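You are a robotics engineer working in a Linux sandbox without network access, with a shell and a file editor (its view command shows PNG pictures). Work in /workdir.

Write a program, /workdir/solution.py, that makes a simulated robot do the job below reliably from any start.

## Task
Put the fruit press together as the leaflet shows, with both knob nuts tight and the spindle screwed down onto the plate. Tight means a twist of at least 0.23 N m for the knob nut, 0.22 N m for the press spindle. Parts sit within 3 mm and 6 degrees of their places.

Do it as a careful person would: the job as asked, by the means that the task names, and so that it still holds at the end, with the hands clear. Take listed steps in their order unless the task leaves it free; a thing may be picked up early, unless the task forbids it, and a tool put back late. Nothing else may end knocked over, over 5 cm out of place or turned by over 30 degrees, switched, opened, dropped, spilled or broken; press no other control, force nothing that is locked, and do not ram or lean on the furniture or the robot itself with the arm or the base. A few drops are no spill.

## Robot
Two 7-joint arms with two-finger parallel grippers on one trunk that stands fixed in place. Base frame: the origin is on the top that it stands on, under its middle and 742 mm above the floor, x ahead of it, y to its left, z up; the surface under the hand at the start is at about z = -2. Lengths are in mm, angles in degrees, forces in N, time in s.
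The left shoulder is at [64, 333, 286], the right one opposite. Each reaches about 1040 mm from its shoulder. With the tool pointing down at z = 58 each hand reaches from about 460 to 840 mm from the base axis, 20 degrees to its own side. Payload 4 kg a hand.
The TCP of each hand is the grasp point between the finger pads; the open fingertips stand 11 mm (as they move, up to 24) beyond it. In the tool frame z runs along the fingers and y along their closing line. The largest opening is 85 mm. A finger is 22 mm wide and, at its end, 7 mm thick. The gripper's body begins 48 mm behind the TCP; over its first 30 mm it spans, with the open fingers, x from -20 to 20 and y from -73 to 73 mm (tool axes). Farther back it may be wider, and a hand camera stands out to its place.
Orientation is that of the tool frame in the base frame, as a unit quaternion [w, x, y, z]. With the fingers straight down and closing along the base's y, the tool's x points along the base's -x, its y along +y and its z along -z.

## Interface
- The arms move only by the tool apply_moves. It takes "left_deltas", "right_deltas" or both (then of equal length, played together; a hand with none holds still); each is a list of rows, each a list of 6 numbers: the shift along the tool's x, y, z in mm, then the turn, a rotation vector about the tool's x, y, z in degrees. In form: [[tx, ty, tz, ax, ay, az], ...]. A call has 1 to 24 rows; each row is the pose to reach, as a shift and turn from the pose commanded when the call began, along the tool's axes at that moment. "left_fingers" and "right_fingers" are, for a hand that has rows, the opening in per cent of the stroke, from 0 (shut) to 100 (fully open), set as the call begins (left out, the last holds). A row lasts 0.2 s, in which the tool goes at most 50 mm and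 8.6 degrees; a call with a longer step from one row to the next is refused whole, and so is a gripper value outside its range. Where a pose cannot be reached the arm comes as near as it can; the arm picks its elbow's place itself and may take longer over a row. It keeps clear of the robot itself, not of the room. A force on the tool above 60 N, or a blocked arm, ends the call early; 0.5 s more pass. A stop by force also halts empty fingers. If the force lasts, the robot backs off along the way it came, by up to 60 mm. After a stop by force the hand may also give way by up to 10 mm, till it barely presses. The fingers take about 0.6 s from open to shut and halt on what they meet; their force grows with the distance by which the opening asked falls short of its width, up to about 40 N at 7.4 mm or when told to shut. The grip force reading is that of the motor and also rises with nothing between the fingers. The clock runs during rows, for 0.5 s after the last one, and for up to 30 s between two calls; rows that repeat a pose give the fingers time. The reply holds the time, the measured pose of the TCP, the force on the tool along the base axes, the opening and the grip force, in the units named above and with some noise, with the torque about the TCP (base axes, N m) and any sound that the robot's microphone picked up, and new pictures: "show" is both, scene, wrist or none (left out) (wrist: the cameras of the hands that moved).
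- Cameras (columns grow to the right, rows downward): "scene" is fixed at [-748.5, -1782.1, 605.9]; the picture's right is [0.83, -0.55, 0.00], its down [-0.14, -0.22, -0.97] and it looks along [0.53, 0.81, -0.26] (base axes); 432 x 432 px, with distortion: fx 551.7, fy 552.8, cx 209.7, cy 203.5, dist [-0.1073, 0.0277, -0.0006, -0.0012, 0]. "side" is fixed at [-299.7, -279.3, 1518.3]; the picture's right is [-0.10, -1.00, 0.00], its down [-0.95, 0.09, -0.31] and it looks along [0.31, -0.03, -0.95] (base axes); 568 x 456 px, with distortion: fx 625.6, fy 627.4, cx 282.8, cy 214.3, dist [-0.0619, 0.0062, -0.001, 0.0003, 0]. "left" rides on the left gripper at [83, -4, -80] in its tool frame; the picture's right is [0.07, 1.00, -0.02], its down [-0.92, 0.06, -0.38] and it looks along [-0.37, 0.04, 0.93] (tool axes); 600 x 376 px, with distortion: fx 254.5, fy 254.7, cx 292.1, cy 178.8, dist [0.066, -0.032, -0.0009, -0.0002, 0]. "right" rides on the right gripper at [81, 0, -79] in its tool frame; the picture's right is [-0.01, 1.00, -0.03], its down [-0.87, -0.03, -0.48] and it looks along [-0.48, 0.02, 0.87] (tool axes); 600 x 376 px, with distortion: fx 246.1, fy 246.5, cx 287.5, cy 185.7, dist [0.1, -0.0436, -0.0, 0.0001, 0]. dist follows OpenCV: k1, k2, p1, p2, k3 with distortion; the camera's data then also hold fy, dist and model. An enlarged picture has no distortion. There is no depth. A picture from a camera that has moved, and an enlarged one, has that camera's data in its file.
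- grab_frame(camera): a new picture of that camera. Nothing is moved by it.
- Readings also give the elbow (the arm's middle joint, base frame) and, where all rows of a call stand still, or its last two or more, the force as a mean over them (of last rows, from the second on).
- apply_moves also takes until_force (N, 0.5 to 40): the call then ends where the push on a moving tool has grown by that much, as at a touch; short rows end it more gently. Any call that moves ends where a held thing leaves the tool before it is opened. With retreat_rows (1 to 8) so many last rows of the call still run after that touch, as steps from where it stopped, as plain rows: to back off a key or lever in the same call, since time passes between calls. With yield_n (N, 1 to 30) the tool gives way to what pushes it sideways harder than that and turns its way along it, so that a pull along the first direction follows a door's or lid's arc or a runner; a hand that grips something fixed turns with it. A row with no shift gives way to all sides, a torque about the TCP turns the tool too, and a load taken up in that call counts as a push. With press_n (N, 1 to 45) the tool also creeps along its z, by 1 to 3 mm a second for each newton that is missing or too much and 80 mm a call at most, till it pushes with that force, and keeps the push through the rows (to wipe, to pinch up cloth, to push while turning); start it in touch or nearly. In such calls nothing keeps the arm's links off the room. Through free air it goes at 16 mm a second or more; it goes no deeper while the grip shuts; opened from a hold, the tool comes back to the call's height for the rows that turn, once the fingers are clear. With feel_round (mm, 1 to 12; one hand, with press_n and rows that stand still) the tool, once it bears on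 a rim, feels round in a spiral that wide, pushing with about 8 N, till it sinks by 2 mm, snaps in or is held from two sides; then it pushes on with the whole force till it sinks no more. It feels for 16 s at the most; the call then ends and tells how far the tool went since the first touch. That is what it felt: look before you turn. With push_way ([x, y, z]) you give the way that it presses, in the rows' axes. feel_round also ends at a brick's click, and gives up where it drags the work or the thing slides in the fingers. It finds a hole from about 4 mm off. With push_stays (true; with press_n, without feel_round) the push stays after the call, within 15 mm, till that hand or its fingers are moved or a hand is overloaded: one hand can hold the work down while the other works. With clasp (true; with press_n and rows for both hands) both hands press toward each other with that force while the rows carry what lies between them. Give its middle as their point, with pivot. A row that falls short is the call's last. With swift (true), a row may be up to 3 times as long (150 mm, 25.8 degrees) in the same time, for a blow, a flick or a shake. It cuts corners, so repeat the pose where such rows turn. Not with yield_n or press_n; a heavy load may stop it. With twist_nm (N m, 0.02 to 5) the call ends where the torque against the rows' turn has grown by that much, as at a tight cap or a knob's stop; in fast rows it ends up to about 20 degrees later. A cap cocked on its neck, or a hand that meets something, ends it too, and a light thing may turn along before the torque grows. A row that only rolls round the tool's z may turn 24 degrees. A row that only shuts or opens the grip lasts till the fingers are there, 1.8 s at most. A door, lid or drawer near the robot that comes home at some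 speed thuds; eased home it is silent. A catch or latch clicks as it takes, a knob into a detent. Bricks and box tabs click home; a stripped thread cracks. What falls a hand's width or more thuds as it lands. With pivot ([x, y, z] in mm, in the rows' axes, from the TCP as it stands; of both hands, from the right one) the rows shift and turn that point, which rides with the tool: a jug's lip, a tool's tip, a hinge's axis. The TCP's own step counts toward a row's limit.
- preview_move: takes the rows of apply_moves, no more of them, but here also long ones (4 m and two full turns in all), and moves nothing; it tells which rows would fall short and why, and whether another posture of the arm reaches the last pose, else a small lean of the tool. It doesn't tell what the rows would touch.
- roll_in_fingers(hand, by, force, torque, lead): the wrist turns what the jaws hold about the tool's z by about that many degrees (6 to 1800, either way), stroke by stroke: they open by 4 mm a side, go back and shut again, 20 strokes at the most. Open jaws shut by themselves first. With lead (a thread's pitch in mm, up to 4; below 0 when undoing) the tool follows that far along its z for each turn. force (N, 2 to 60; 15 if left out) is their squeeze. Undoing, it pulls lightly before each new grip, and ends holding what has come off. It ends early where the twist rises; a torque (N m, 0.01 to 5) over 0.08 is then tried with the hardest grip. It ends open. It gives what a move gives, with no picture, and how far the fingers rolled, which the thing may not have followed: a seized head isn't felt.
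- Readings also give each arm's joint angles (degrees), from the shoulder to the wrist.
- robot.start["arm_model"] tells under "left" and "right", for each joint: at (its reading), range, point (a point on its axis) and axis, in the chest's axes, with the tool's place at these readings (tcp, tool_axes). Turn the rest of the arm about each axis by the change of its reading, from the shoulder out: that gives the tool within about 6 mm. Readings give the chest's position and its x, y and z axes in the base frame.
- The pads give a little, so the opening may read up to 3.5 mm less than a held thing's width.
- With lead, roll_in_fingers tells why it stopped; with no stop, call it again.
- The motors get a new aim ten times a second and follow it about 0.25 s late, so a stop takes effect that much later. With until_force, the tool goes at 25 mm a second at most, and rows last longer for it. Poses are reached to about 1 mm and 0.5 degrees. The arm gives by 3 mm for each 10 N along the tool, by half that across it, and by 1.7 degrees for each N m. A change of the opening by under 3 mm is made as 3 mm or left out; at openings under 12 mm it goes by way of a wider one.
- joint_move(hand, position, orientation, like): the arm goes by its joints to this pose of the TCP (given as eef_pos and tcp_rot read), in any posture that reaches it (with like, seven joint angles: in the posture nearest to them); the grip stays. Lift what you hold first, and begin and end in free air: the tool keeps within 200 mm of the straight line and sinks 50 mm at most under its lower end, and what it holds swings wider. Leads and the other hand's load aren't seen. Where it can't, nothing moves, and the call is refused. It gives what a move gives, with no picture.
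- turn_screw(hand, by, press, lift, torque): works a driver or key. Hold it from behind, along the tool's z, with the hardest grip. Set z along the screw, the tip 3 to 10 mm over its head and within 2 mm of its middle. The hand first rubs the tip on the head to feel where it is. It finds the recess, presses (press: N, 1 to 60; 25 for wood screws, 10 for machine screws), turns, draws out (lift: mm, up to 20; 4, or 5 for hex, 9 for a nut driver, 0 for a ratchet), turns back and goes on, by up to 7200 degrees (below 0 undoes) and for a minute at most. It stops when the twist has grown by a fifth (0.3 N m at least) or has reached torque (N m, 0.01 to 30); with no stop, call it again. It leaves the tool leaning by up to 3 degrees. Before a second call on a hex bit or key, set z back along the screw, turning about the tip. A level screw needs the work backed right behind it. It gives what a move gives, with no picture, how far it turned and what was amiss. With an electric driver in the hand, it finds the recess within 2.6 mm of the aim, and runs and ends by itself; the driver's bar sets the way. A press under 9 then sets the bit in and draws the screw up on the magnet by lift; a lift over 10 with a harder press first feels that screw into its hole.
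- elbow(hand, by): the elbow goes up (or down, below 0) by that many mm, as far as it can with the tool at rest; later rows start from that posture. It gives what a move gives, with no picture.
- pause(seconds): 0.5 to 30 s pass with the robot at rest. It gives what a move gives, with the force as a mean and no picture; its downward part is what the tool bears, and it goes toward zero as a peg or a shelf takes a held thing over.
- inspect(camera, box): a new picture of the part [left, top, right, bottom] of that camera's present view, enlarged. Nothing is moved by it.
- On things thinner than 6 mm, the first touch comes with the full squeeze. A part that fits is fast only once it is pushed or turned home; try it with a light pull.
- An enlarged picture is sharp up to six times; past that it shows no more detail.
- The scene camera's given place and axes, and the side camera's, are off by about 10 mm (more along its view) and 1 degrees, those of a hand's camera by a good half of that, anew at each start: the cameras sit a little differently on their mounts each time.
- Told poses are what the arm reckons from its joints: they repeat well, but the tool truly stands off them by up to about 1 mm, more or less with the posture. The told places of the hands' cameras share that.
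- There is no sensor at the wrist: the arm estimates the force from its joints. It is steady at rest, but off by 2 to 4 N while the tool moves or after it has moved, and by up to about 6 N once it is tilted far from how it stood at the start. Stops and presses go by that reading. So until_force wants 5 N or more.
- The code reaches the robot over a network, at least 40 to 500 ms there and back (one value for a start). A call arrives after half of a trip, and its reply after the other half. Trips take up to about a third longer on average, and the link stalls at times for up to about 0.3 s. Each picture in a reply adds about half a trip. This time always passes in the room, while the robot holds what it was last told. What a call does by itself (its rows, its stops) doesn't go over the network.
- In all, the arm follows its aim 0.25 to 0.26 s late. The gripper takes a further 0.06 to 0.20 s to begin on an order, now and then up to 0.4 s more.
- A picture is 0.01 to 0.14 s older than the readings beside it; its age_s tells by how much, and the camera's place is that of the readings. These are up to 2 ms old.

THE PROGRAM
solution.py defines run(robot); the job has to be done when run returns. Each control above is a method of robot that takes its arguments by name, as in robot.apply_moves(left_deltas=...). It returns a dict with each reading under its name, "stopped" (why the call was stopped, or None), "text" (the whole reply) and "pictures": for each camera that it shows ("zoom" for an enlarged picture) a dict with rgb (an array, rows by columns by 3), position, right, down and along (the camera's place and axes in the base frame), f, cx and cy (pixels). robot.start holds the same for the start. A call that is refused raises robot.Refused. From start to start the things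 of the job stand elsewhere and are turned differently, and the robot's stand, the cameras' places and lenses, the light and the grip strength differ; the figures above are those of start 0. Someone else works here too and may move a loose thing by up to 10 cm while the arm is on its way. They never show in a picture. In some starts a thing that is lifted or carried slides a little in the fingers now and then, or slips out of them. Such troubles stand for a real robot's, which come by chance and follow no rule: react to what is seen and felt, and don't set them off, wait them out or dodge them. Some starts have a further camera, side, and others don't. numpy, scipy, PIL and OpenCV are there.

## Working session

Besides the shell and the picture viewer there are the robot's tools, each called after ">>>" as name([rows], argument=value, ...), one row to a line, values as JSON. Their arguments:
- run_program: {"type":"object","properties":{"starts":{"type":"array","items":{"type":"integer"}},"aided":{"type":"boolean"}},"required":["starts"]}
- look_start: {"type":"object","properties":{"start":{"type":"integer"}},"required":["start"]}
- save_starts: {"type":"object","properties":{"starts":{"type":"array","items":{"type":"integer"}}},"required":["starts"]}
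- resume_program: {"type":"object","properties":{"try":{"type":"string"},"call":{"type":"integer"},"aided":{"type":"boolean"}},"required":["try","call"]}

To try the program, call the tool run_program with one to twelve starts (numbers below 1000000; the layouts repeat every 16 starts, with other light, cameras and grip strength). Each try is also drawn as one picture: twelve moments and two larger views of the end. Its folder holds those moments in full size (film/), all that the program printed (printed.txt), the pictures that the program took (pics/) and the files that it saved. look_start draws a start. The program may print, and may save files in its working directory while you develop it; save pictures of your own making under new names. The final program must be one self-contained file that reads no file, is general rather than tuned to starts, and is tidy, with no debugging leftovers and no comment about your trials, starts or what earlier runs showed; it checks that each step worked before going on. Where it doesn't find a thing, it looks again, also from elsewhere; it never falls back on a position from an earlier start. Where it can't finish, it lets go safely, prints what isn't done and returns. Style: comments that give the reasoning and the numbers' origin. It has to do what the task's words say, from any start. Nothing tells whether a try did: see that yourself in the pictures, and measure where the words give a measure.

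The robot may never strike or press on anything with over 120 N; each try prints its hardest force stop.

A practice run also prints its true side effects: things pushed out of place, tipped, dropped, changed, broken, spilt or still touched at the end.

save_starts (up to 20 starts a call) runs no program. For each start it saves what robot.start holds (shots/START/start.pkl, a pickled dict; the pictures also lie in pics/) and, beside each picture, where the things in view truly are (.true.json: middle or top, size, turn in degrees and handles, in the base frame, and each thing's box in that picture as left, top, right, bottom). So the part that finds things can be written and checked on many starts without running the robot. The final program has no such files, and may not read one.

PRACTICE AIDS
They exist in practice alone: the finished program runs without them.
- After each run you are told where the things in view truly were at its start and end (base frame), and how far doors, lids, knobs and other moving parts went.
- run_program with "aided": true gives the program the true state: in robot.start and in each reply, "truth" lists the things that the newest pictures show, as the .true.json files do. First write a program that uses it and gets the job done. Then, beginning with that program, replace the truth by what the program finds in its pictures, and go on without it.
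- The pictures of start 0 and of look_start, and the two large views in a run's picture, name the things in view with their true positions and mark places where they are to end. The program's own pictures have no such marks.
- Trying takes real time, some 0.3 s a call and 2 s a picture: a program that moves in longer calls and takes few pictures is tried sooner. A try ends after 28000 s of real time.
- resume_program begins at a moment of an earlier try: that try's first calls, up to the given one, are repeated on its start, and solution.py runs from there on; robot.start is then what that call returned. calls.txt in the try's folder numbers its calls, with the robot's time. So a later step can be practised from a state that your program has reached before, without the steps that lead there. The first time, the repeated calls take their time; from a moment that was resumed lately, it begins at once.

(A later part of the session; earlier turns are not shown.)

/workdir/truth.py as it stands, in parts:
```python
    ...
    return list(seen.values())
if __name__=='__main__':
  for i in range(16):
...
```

View /workdir/v/side1.png

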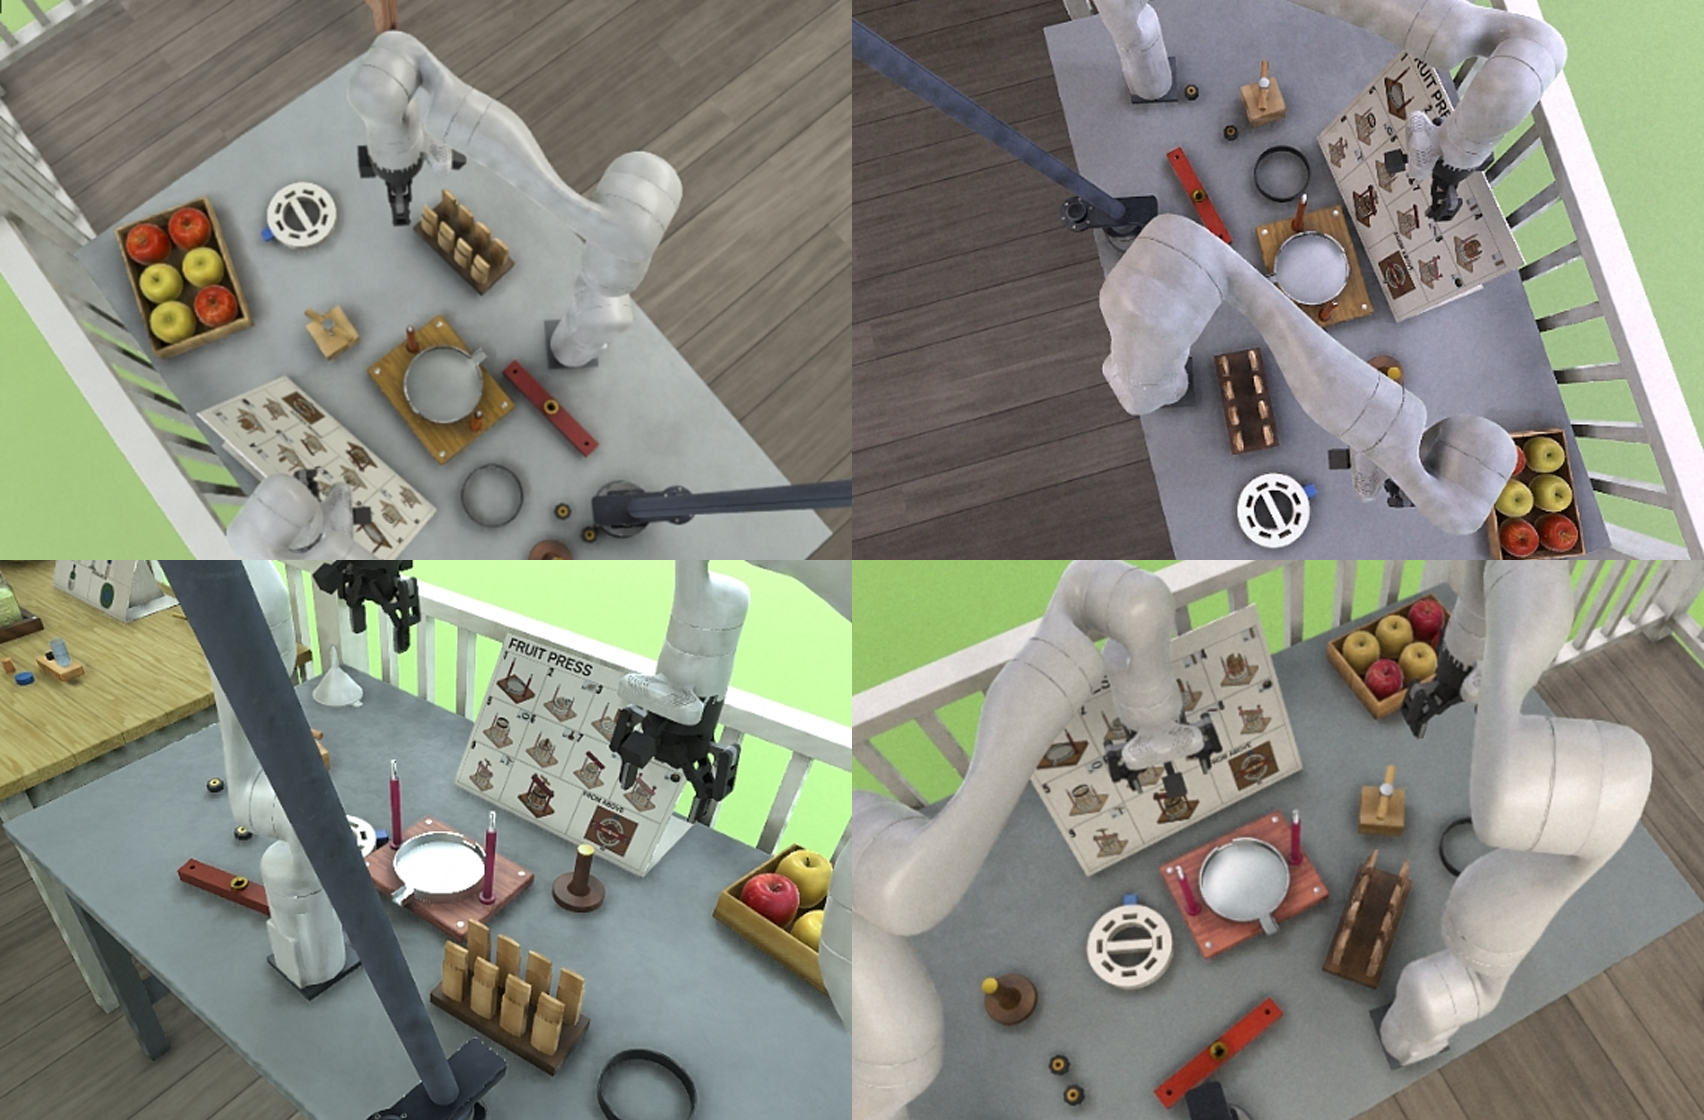

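View /workdir/v/side2.png

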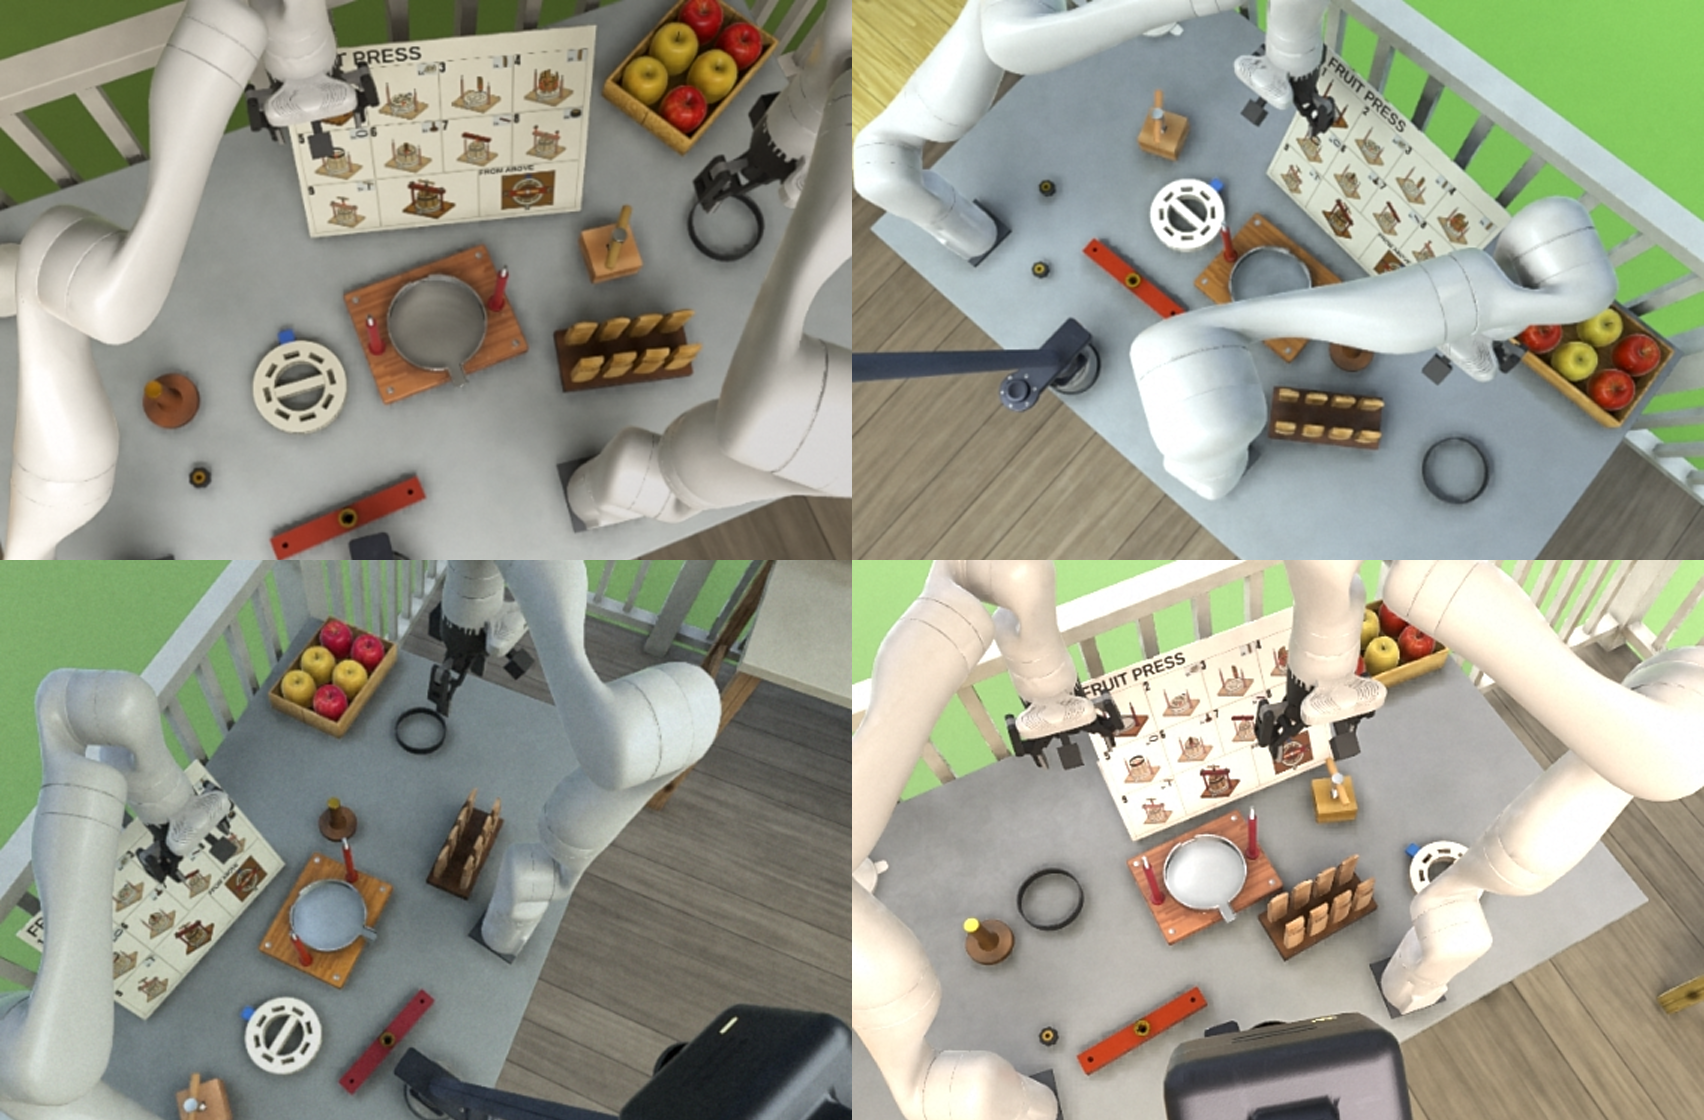

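View /workdir/v/side3.png

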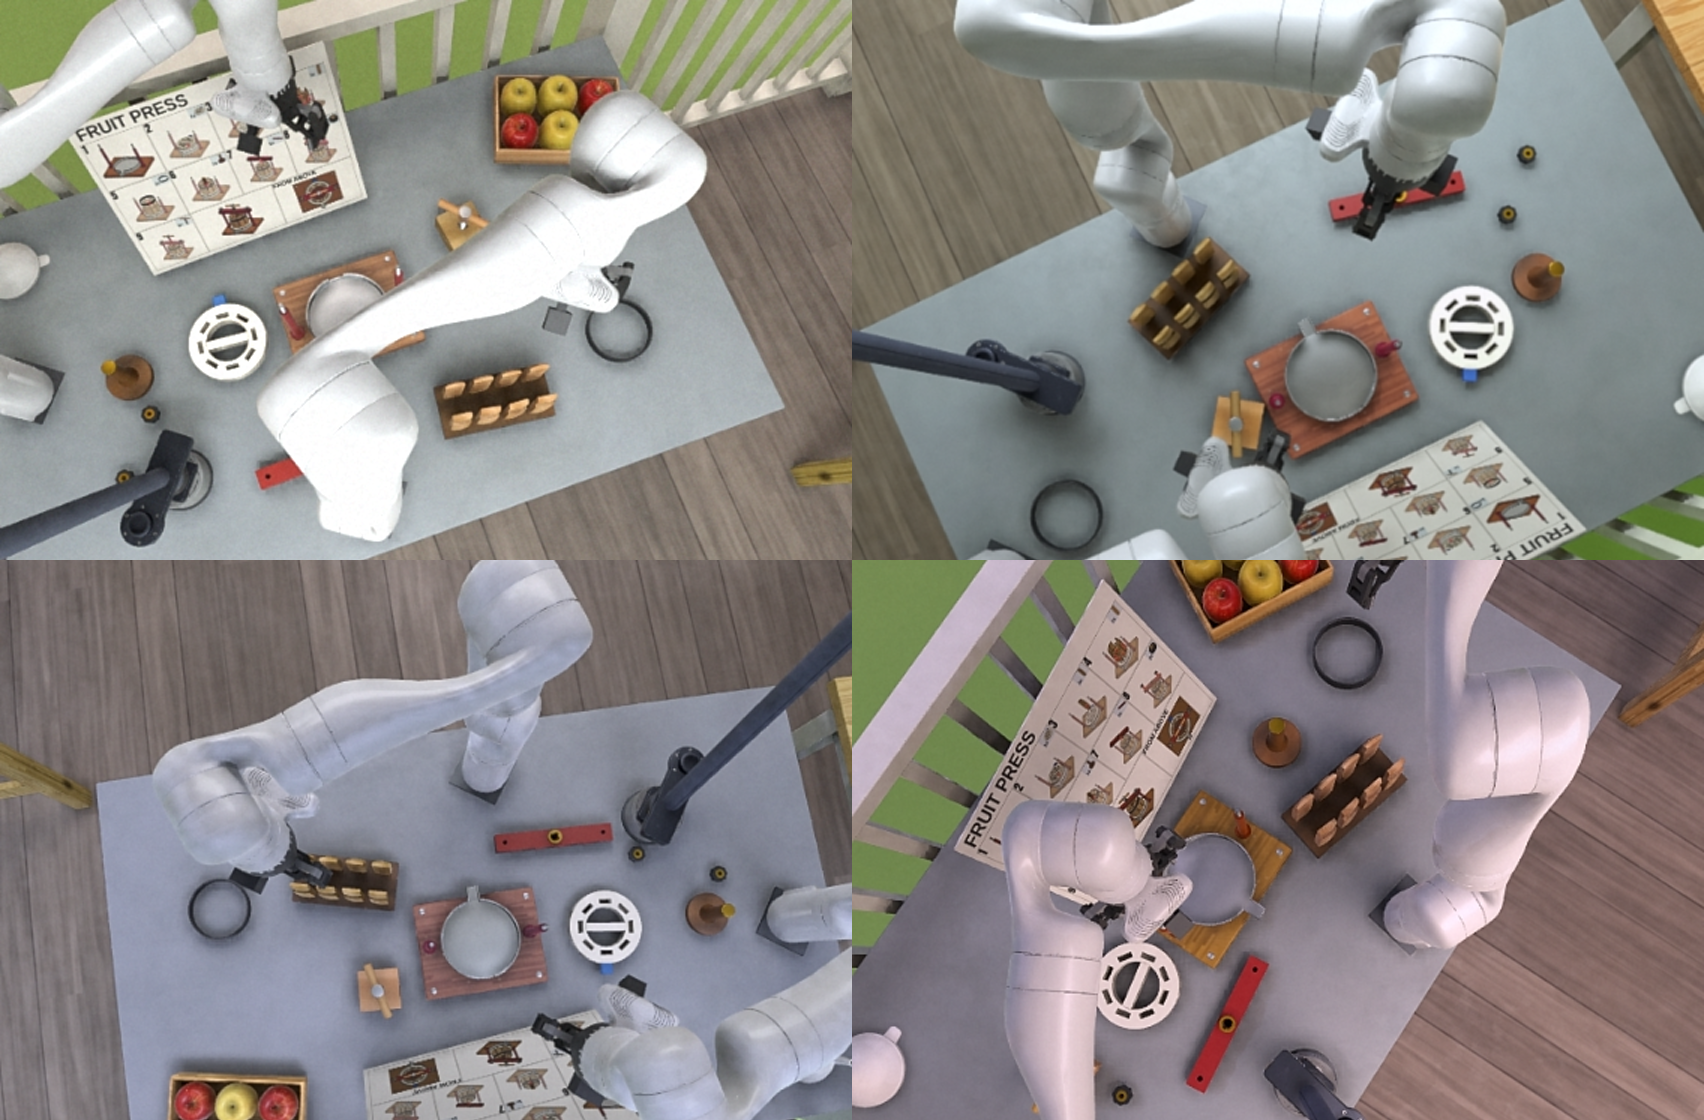

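```bash
cd /workdir; cat > solution.py <<'E'
import numpy as np, cv2, time
def run(robot):
    print([m for m in dir(robot) if not m.startswith('_')])
    t=time.time()
    for box in ([100,0,300,160],[100,25,170,95],[150,20,220,90],[195,10,265,80],[230,5,300,75],[120,70,190,140],[190,55,260,125],[175,90,235,150],[230,80,290,140]):
        r=robot.inspect(camera='side',box=box)
        p=r['pictures']['zoom']
        print({a:(b if a!='rgb' else b.shape) for a,b in p.items()}, time.time()-t)
    print(r['text'])
    print(r.keys())
    r=robot.inspect(camera='left',box=[0,0,600,376])
    p=r['pictures']['zoom']
    print({a:(b if a!='rgb' else b.shape) for a,b in p.items()}, time.time()-t)
    r=robot.inspect(camera='left',box=[200,0,400,200])
    p=r['pictures']['zoom']
    print({a:(b if a!='rgb' else b.shape) for a,b in p.items()}, time.time()-t)
    r=robot.inspect(camera='left',box=[250,100,350,150])
    p=r['pictures']['zoom']
    print({a:(b if a!='rgb' else b.shape) for a,b in p.items()}, time.time()-t)
    print(r.get('truth'))
    print(robot.start.get('truth'))
E
```

```text
(no output)
```

>>> run_program(starts=[2], aided=true)

```text
start 2: the program ran to its end; ended at 6 s after 12 calls; force stops 0; side effects: none; picture: runs/002_start2/film.png
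truly, at the start (base frame, mm): stave ring middle [361.0, 482.0, 10.0], turned -93.0 degrees; stave middle [199.0, 136.0, 59.0], turned 47.0 degrees; stave middle [166.0, 101.0, 59.0], turned 47.0 degrees; stave middle [133.0, 66.0, 59.0], turned 50.0 degrees; stave middle [100.0, 31.0, 59.0], turned 42.0 degrees; stave middle [242.0, 95.0, 59.0], turned -133.0 degrees; stave middle [209.0, 60.0, 59.0], turned -133.0 degrees; stave middle [176.0, 25.0, 59.0], turned -133.0 degrees; stave middle [144.0, -10.0, 59.0], turned -133.0 degrees; iron hoop middle [334.0, -195.0, 9.0], turned -114.0 degrees; pressing plate middle [521.0, 636.0, 48.0], turned -102.0 degrees; cross beam middle [194.0, 442.0, 14.0], turned -97.0 degrees; knob nut middle [238.0, 705.0, 8.0], turned -90.0 degrees; knob nut middle [430.0, 670.0, 8.0], turned -83.0 degrees; press spindle middle [498.0, -45.0, 51.0], turned 33.0 degrees; spindle block middle [498.0, -45.0, 19.0], turned -115.0 degrees
truly, at the end (base frame, mm): stave ring middle [361.0, 482.0, 10.0], turned -93.0 degrees; stave middle [199.0, 136.0, 59.0], turned 47.0 degrees; stave middle [166.0, 101.0, 59.0], turned 47.0 degrees; stave middle [133.0, 66.0, 59.0], turned 50.0 degrees; stave middle [100.0, 31.0, 59.0], turned 42.0 degrees; stave middle [242.0, 95.0, 59.0], turned -133.0 degrees; stave middle [209.0, 60.0, 59.0], turned -133.0 degrees; stave middle [176.0, 25.0, 59.0], turned -133.0 degrees; stave middle [144.0, -10.0, 59.0], turned -133.0 degrees; iron hoop middle [334.0, -195.0, 9.0], turned -114.0 degrees; pressing plate middle [521.0, 636.0, 48.0], turned -102.0 degrees; cross beam middle [194.0, 442.0, 14.0], turned -97.0 degrees; knob nut middle [238.0, 705.0, 8.0], turned -90.0 degrees; knob nut middle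 [430.0, 670.0, 8.0], turned -83.0 degrees; press spindle middle [498.0, -45.0, 51.0], turned 33.0 degrees; spindle block middle [498.0, -45.0, 19.0], turned -115.0 degrees
'yaw': -83.0, 'tilt': 0, 'foot_top_z': [-1.0, 16.0]}, {'name': 'press spindle', 'centre': [498.0, -45.0, 51.0], 'size': [105.0, 23.0, 92.0], 'yaw': 33.0, 'tilt': 0, 'foot_top_z': [5.0, 97.0]}, {'name': 'spindle block', 'centre': [498.0, -45.0, 19.0], 'size': [77.0, 77.0, 40.0], 'yaw': -115.0, 'tilt': 0, 'foot_top_z': [-1.0, 39.0]}]
[{'name': 'stave ring', 'centre': [361.0, 482.0, 10.0], 'size': [142.0, 163.0, 22.0], 'yaw': -93.0, 'tilt': 0, 'foot_top_z': [-1.0, 21.0]}, {'name': 'stave', 'centre': [199.0, 136.0, 59.0], 'size': [33.0, 15.0, 113.0], 'yaw': 47.0, 'tilt': 0, 'foot_top_z': [3.0, 116.0]}, {'name': 'stave', 'centre': [166.0, 101.0, 59.0], 'size': [33.0, 15.0, 113.0], 'yaw': 47.0, 'tilt': 0, 'foot_top_z': [3.0, 116.0]}, {'name': 'stave', 'centre': [133.0, 66.0, 59.0], 'size': [33.0, 15.0, 113.0], 'yaw': 50.0, 'tilt': 0, 'foot_top_z': [3.0, 116.0]}, {'name': 'stave', 'centre': [100.0, 31.0, 59.0], 'size': [33.0, 15.0, 113.0], 'yaw': 42.0, 'tilt': 0, 'foot_top_z': [3.0, 116.0]}, {'name': 'stave', 'centre': [242.0, 95.0, 59.0], 'size': [33.0, 15.0, 113.0], 'yaw': -133.0, 'tilt': 0, 'foot_top_z': [3.0, 116.0]}, {'name': 'stave', 'centre': [209.0, 60.0, 59.0], 'size': [33.0, 15.0, 113.0], 'yaw': -133.0, 'tilt': 0, 'foot_top_z': [3.0, 116.0]}, {'name': 'stave', 'centre': [176.0, 25.0, 59.0], 'size': [33.0, 15.0, 113.0], 'yaw': -133.0, 'tilt': 0, 'foot_top_z': [3.0, 116.0]}, {'name': 'stave', 'centre': [144.0, -10.0, 59.0], 'size': [33.0, 15.0, 113.0], 'yaw': -133.0, 'tilt': 0, 'foot_top_z': [3.0, 116.0]}, {'name': 'iron hoop', 'centre': [334.0, -195.0, 9.0], 'size': [119.0, 119.0, 21.0], 'yaw': -114.0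, 'tilt': 0, 'foot_top_z': [-1.0, 20.0]}, {'name': 'pressing plate', 'centre': [521.0, 636.0, 48.0], 'size': [84.0, 84.0, 99.0], 'yaw': -102.0, 'tilt': 0, 'foot_top_z': [-1.0, 97.0]}, {'name': 'cross beam', 'centre': [194.0, 442.0, 14.0], 'size': [233.0, 34.0, 31.0], 'yaw': -97.0, 'tilt': 0, 'foot_top_z': [-1.0, 30.0]}, {'name': 'knob nut', 'centre': [238.0, 705.0, 8.0], 'size': [33.0, 33.0, 17.0], 'yaw': -90.0, 'tilt': 0, 'foot_top_z': [-1.0, 16.0]}, {'name': 'knob nut', 'centre': [430.0, 670.0, 8.0], 'size': [33.0, 33.0, 17.0], 'yaw': -83.0, 'tilt': 0, 'foot_top_z': [-1.0, 16.0]}, {'name': 'press spindle', 'centre': [498.0, -45.0, 51.0], 'size': [105.0, 23.0, 92.0], 'yaw': 33.0, 'tilt': 0, 'foot_top_z': [5.0, 97.0]}, {'name': 'spindle block', 'centre': [498.0, -45.0, 19.0], 'size': [77.0, 77.0, 40.0], 'yaw': -115.0, 'tilt': 0, 'foot_top_z': [-1.0, 39.0]}]
```

```bash
cd /workdir; ls -R runs/002_start2 | head -70; cut -c1-600 runs/002_start2/printed.txt | head -50; cat runs/002_start2/calls.txt
```

```text
runs/002_start2:
calls.txt
film
film.png
pics
printed.txt
solution.py

runs/002_start2/film:
00_0s.png
01_0s.png
02_0s.png
03_5s.png
04_5s.png
05_5s.png
06_5s.png
07_5s.png
08_5s.png
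09_6s.png
10_6s.png
11_6s.png

runs/002_start2/pics:
000_left.json
000_left.png
000_right.json
000_right.png
000_scene.json
000_scene.png
000_side.json
000_side.png
001_zoom.json
001_zoom.png
002_zoom.json
002_zoom.png
003_zoom.json
003_zoom.png
004_zoom.json
004_zoom.png
005_zoom.json
005_zoom.png
006_zoom.json
006_zoom.png
007_zoom.json
007_zoom.png
008_zoom.json
008_zoom.png
009_zoom.json
009_zoom.png
010_zoom.json
010_zoom.png
011_zoom.json
011_zoom.png
013_zoom.json
013_zoom.png
['Refused', 'start']
{'position': array([ 100. ,  311.5, 1200.6]), 'right': array([-0.4004, -0.9163,  0.    ]), 'down': array([-0.9005,  0.3935, -0.1852]), 'along': array([ 0.1697, -0.0742, -0.9827]), 'f': 1338.0, 'cx': 522.7, 'cy': 655.8, 'age_s': 0.115, 'rgb': (453, 568, 3)} 0.5599591732025146
{'position': array([ 100. ,  311.5, 1200.6]), 'right': array([-0.4004, -0.9163,  0.    ]), 'down': array([-0.9005,  0.3935, -0.1852]), 'along': array([ 0.1697, -0.0742, -0.9827]), 'f': 3052.2, 'cx': 1246.9, 'cy': 1334.4, 'age_s': 0.104, 'rgb': (453, 568, 3)} 1.116288423538208
{'position': array([ 100. ,  311.5, 1200.6]), 'right': array([-0.4004, -0.9163,  0.    ]), 'down': array([-0.9005,  0.3935, -0.1852]), 'along': array([ 0.1697, -0.0742, -0.9827]), 'f': 3055.8, 'cx': 925.8, 'cy': 1367.7, 'age_s': 0.093, 'rgb': (453, 568, 3)} 1.641800880432129
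{'position': array([ 100. ,  311.5, 1200.6]), 'right': array([-0.4004, -0.9163,  0.    ]), 'down': array([-0.9005,  0.3935, -0.1852]), 'along': array([ 0.1697, -0.0742, -0.9827]), 'f': 3055.8, 'cx': 635.9, 'cy': 1432.3, 'age_s': 0.115, 'rgb': (453, 568, 3)} 2.149031400680542
{'position': array([ 100. ,  311.5, 1200.6]), 'right': array([-0.4004, -0.9163,  0.    ]), 'down': array([-0.9005,  0.3935, -0.1852]), 'along': array([ 0.1697, -0.0742, -0.9827]), 'f': 3052.2, 'cx': 410.0, 'cy': 1463.5, 'age_s': 0.094, 'rgb': (453, 568, 3)} 2.668551206588745
{'position': array([ 100. ,  311.5, 1200.6]), 'right': array([-0.4004, -0.9163,  0.    ]), 'down': array([-0.9005,  0.3935, -0.1852]), 'along': array([ 0.1697, -0.0742, -0.9827]), 'f': 3059.4, 'cx': 1119.9, 'cy': 1045.5, 'age_s': 0.117, 'rgb': (453, 568, 3)} 3.1958930492401123
{'position': array([ 100. ,  311.5, 1200.6]), 'right': array([-0.4004, -0.9163,  0.    ]), 'down': array([-0.9005,  0.3935, -0.1852]), 'along': array([ 0.1697, -0.0742, -0.9827]), 'f': 3059.4, 'cx': 668.7, 'cy': 1142.5, 'age_s': 0.106, 'rgb': (453, 568, 3)} 3.7284395694732666
{'position': array([ 100. ,  311.5, 1200.6]), 'right': array([-0.4004, -0.9163,  0.    ]), 'down': array([-0.9005,  0.3935, -0.1852]), 'along': array([ 0.1697, -0.0742, -0.9827]), 'f': 3573.5, 'cx': 883.7, 'cy': 1069.6, 'age_s': 0.095, 'rgb': (453, 568, 3)} 4.25493597984314
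{'position': array([ 100. ,  311.5, 1200.6]), 'right': array([-0.4004, -0.9163,  0.    ]), 'down': array([-0.9005,  0.3935, -0.1852]), 'along': array([ 0.1697, -0.0742, -0.9827]), 'f': 3573.5, 'cx': 469.6, 'cy': 1145.1, 'age_s': 0.117, 'rgb': (453, 568, 3)} 4.788609027862549
7.52 times; it has an f, cx and cy of its own
dict_keys(['stopped', 'text', '7.52 times; it has an f, cx and cy of its own', 'truth', 'pictures'])
{'position': array([331.4, 466.1, 411.2]), 'right': array([0.0171, 0.9985, 0.051 ]), 'down': array([ 0.8857, -0.0388,  0.4626]), 'along': array([ 0.4639,  0.0372, -0.8851]), 'f': 238.6, 'cx': 293.1, 'cy': 181.8, 'age_s': 0.1, 'rgb': (377, 600, 3)} 5.326442241668701
{'position': array([331.4, 466.1, 411.2]), 'right': array([0.0171, 0.9985, 0.0509]), 'down': array([ 0.8857, -0.0388,  0.4626]), 'along': array([ 0.4639,  0.0372, -0.8851]), 'f': 446.6, 'cx': 284.6, 'cy': 340.4, 'age_s': 0.113, 'rgb': (377, 600, 3)} 5.886338472366333
{'position': array([331.4, 466.1, 411.2]), 'right': array([0.0171, 0.9985, 0.051 ]), 'down': array([ 0.8857, -0.0388,  0.4626]), 'along': array([ 0.4639,  0.0372, -0.8851]), 'f': 1375.6, 'cx': 250.9, 'cy': 527.1, 'age_s': 0.102, 'rgb': (377, 600, 3)} 6.521071672439575
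[{'name': 'stave ring', 'centre': [361.0, 482.0, 10.0], 'size': [142.0, 163.0, 22.0], 'yaw': -93.0, 'tilt': 0, 'foot_top_z': [-1.0, 21.0]}, {'name': 'stave', 'centre': [199.0, 136.0, 59.0], 'size': [33.0, 15.0, 113.0], 'yaw': 47.0, 'tilt': 0, 'foot_top_z': [3.0, 116.0]}, {'name': 'stave', 'centre': [166.0, 101.0, 59.0], 'size': [33.0, 15.0, 113.0], 'yaw': 47.0, 'tilt': 0, 'foot_top_z': [3.0, 116.0]}, {'name': 'stave', 'centre': [133.0, 66.0, 59.0], 'size': [33.0, 15.0, 113.0], 'yaw': 50.0, 'tilt': 0, 'foot_top_z': [3.0, 116.0]}, {'name': 'stave', 'centre': [100.0, 31.0, 59.0], 'size': [33.0, 1
[{'name': 'stave ring', 'centre': [361.0, 482.0, 10.0], 'size': [142.0, 163.0, 22.0], 'yaw': -93.0, 'tilt': 0, 'foot_top_z': [-1.0, 21.0]}, {'name': 'stave', 'centre': [199.0, 136.0, 59.0], 'size': [33.0, 15.0, 113.0], 'yaw': 47.0, 'tilt': 0, 'foot_top_z': [3.0, 116.0]}, {'name': 'stave', 'centre': [166.0, 101.0, 59.0], 'size': [33.0, 15.0, 113.0], 'yaw': 47.0, 'tilt': 0, 'foot_top_z': [3.0, 116.0]}, {'name': 'stave', 'centre': [133.0, 66.0, 59.0], 'size': [33.0, 15.0, 113.0], 'yaw': 50.0, 'tilt': 0, 'foot_top_z': [3.0, 116.0]}, {'name': 'stave', 'centre': [100.0, 31.0, 59.0], 'size': [33.0, 1
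1 0.2 s inspect
2 0.7 s inspect
3 1.2 s inspect
4 1.7 s inspect
5 2.1 s inspect
6 2.6 s inspect
7 3.1 s inspect
8 3.6 s inspect
9 4.1 s inspect
10 4.6 s inspect
11 5.1 s inspect
12 5.6 s inspect
```

View /workdir/runs/002_start2/film.png

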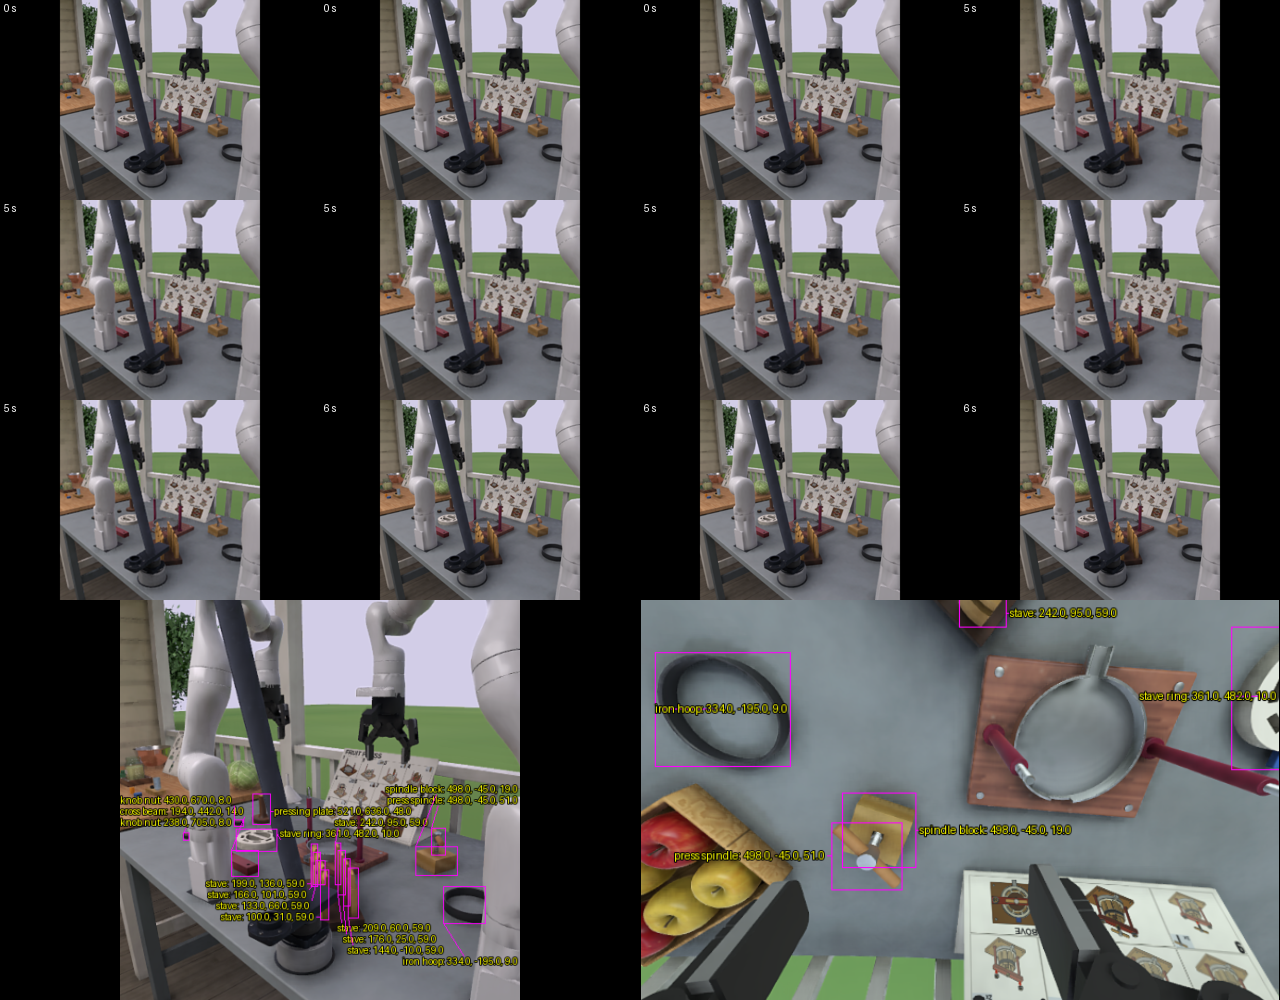

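```bash
cd /workdir; cat > mont.py <<'E'
import sys,cv2,numpy as np
def mont(files,out,cols=3,scale=1.0,label=True):
    ims=[cv2.imread(f) if isinstance(f,str) else f for f in files]
    h=max(i.shape[0] for i in ims); w=max(i.shape[1] for i in ims)
    rows=(len(ims)+cols-1)//cols
    M=np.zeros((rows*h,cols*w,3),np.uint8)
    for k,i in enumerate(ims):
        r,c=divmod(k,cols); M[r*h:r*h+i.shape[0],c*w:c*w+i.shape[1]]=i
        if label and isinstance(files[k],str): cv2.putText(M,files[k].split('/')[-1][:-4],(c*w+4,r*h+16),0,0.5,(0,255,255),1,cv2.LINE_AA)
    if scale!=1: M=cv2.resize(M,None,fx=scale,fy=scale,interpolation=cv2.INTER_AREA if scale<1 else cv2.INTER_CUBIC)
    cv2.imwrite(out,M)
if __name__=='__main__':
    mont(sys.argv[4:],sys.argv[1],int(sys.argv[2]),float(sys.argv[3]))
E
python3 mont.py v/a.png 3 1 runs/002_start2/pics/00[1-9]_zoom.png
```

```text
(no output)
```

View /workdir/v/a.png

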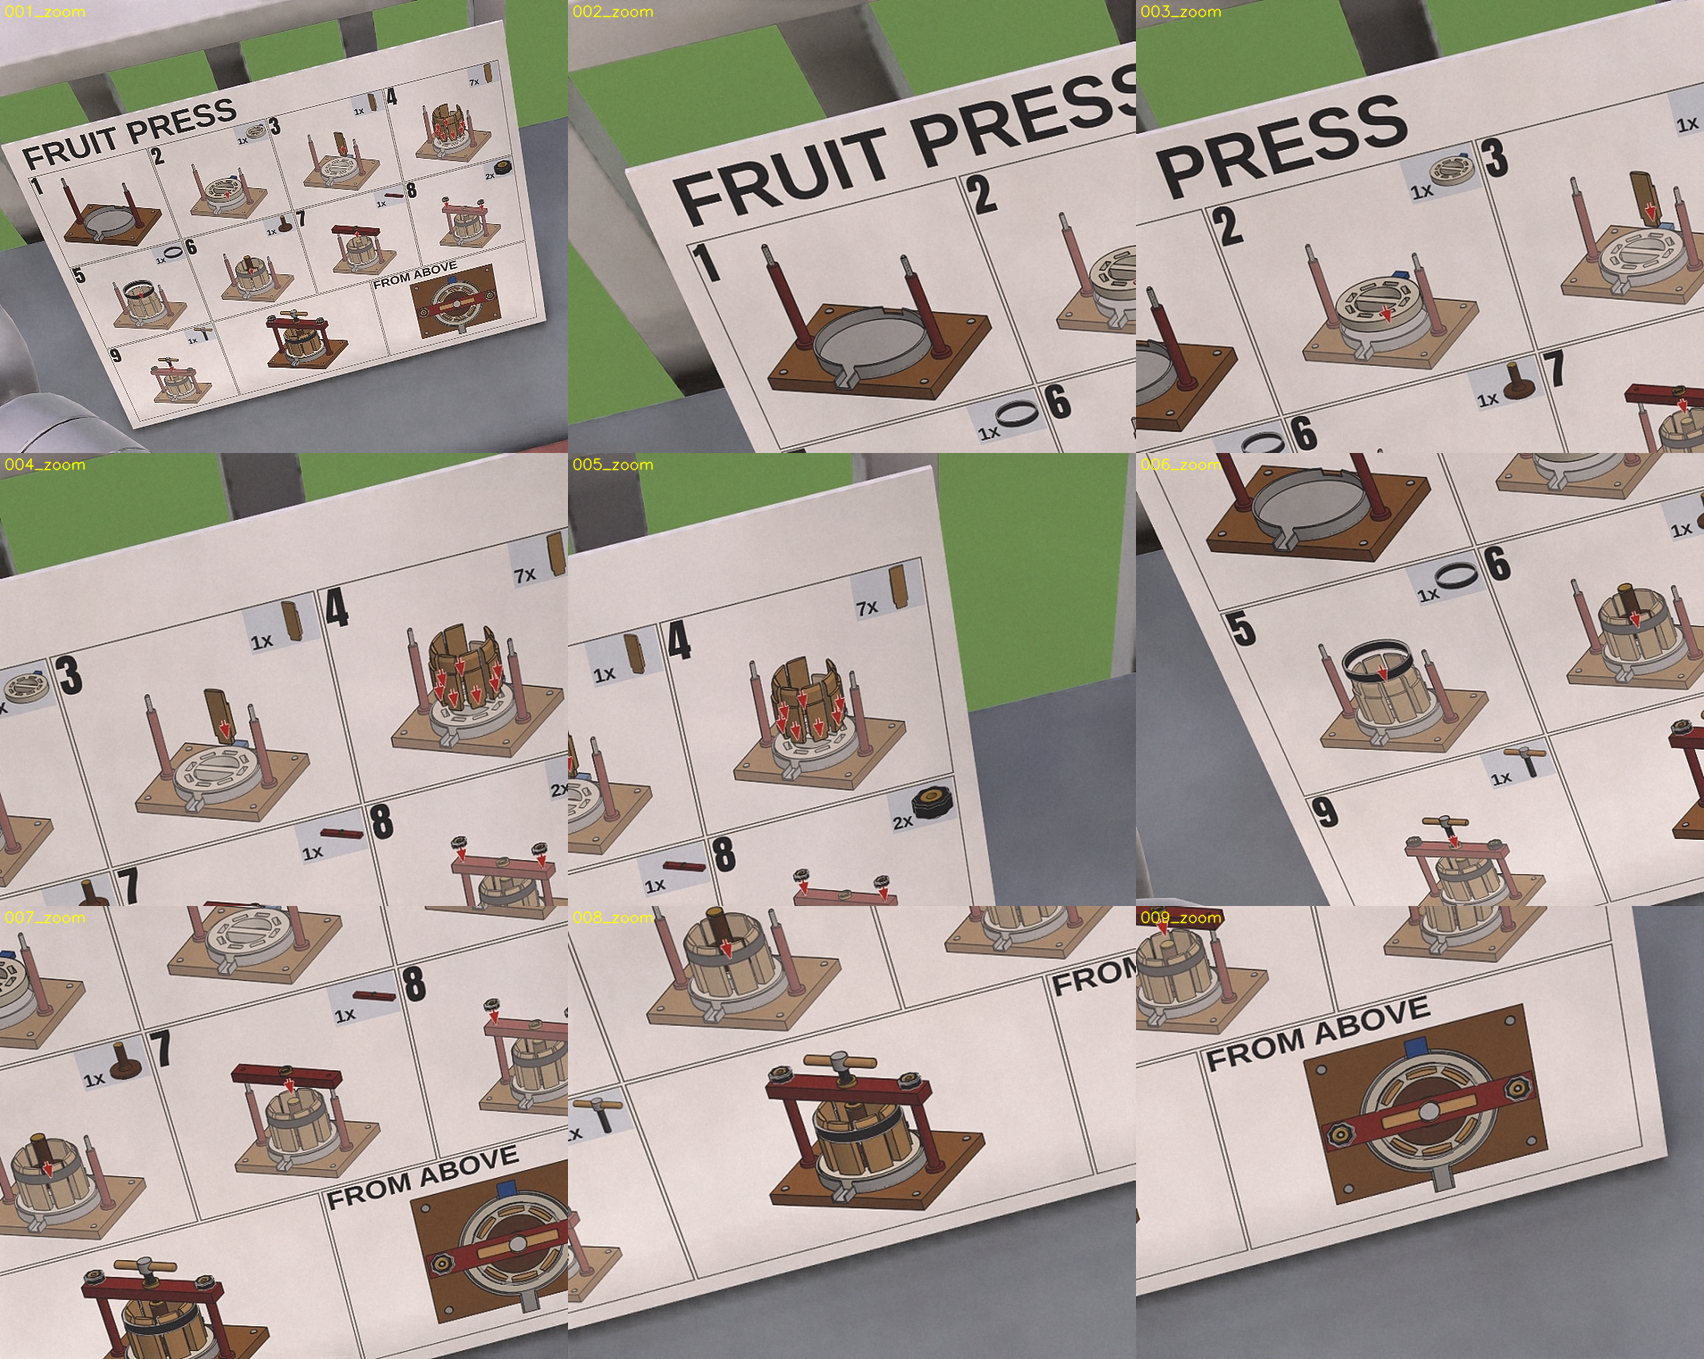

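>>> save_starts(starts=[16,17,18,19,32,33,1000,1001])

```text
shots/16: start.pkl, pics/000_scene.true.json, pics/000_right.true.json, pics/000_left.true.json, pics/000_side.true.json
shots/17: start.pkl, pics/000_scene.true.json, pics/000_right.true.json, pics/000_left.true.json, pics/000_side.true.json
shots/18: start.pkl, pics/000_scene.true.json, pics/000_right.true.json, pics/000_left.true.json, pics/000_side.true.json
shots/19: start.pkl, pics/000_scene.true.json, pics/000_right.true.json, pics/000_left.true.json, pics/000_side.true.json
shots/32: start.pkl, pics/000_scene.true.json, pics/000_right.true.json, pics/000_left.true.json, pics/000_side.true.json
shots/33: start.pkl, pics/000_scene.true.json, pics/000_right.true.json, pics/000_left.true.json, pics/000_side.true.json
shots/1000: start.pkl, pics/000_scene.true.json, pics/000_right.true.json, pics/000_left.true.json, pics/000_side.true.json
shots/1001: start.pkl, pics/000_scene.true.json, pics/000_right.true.json, pics/000_left.true.json, pics/000_side.true.json
```

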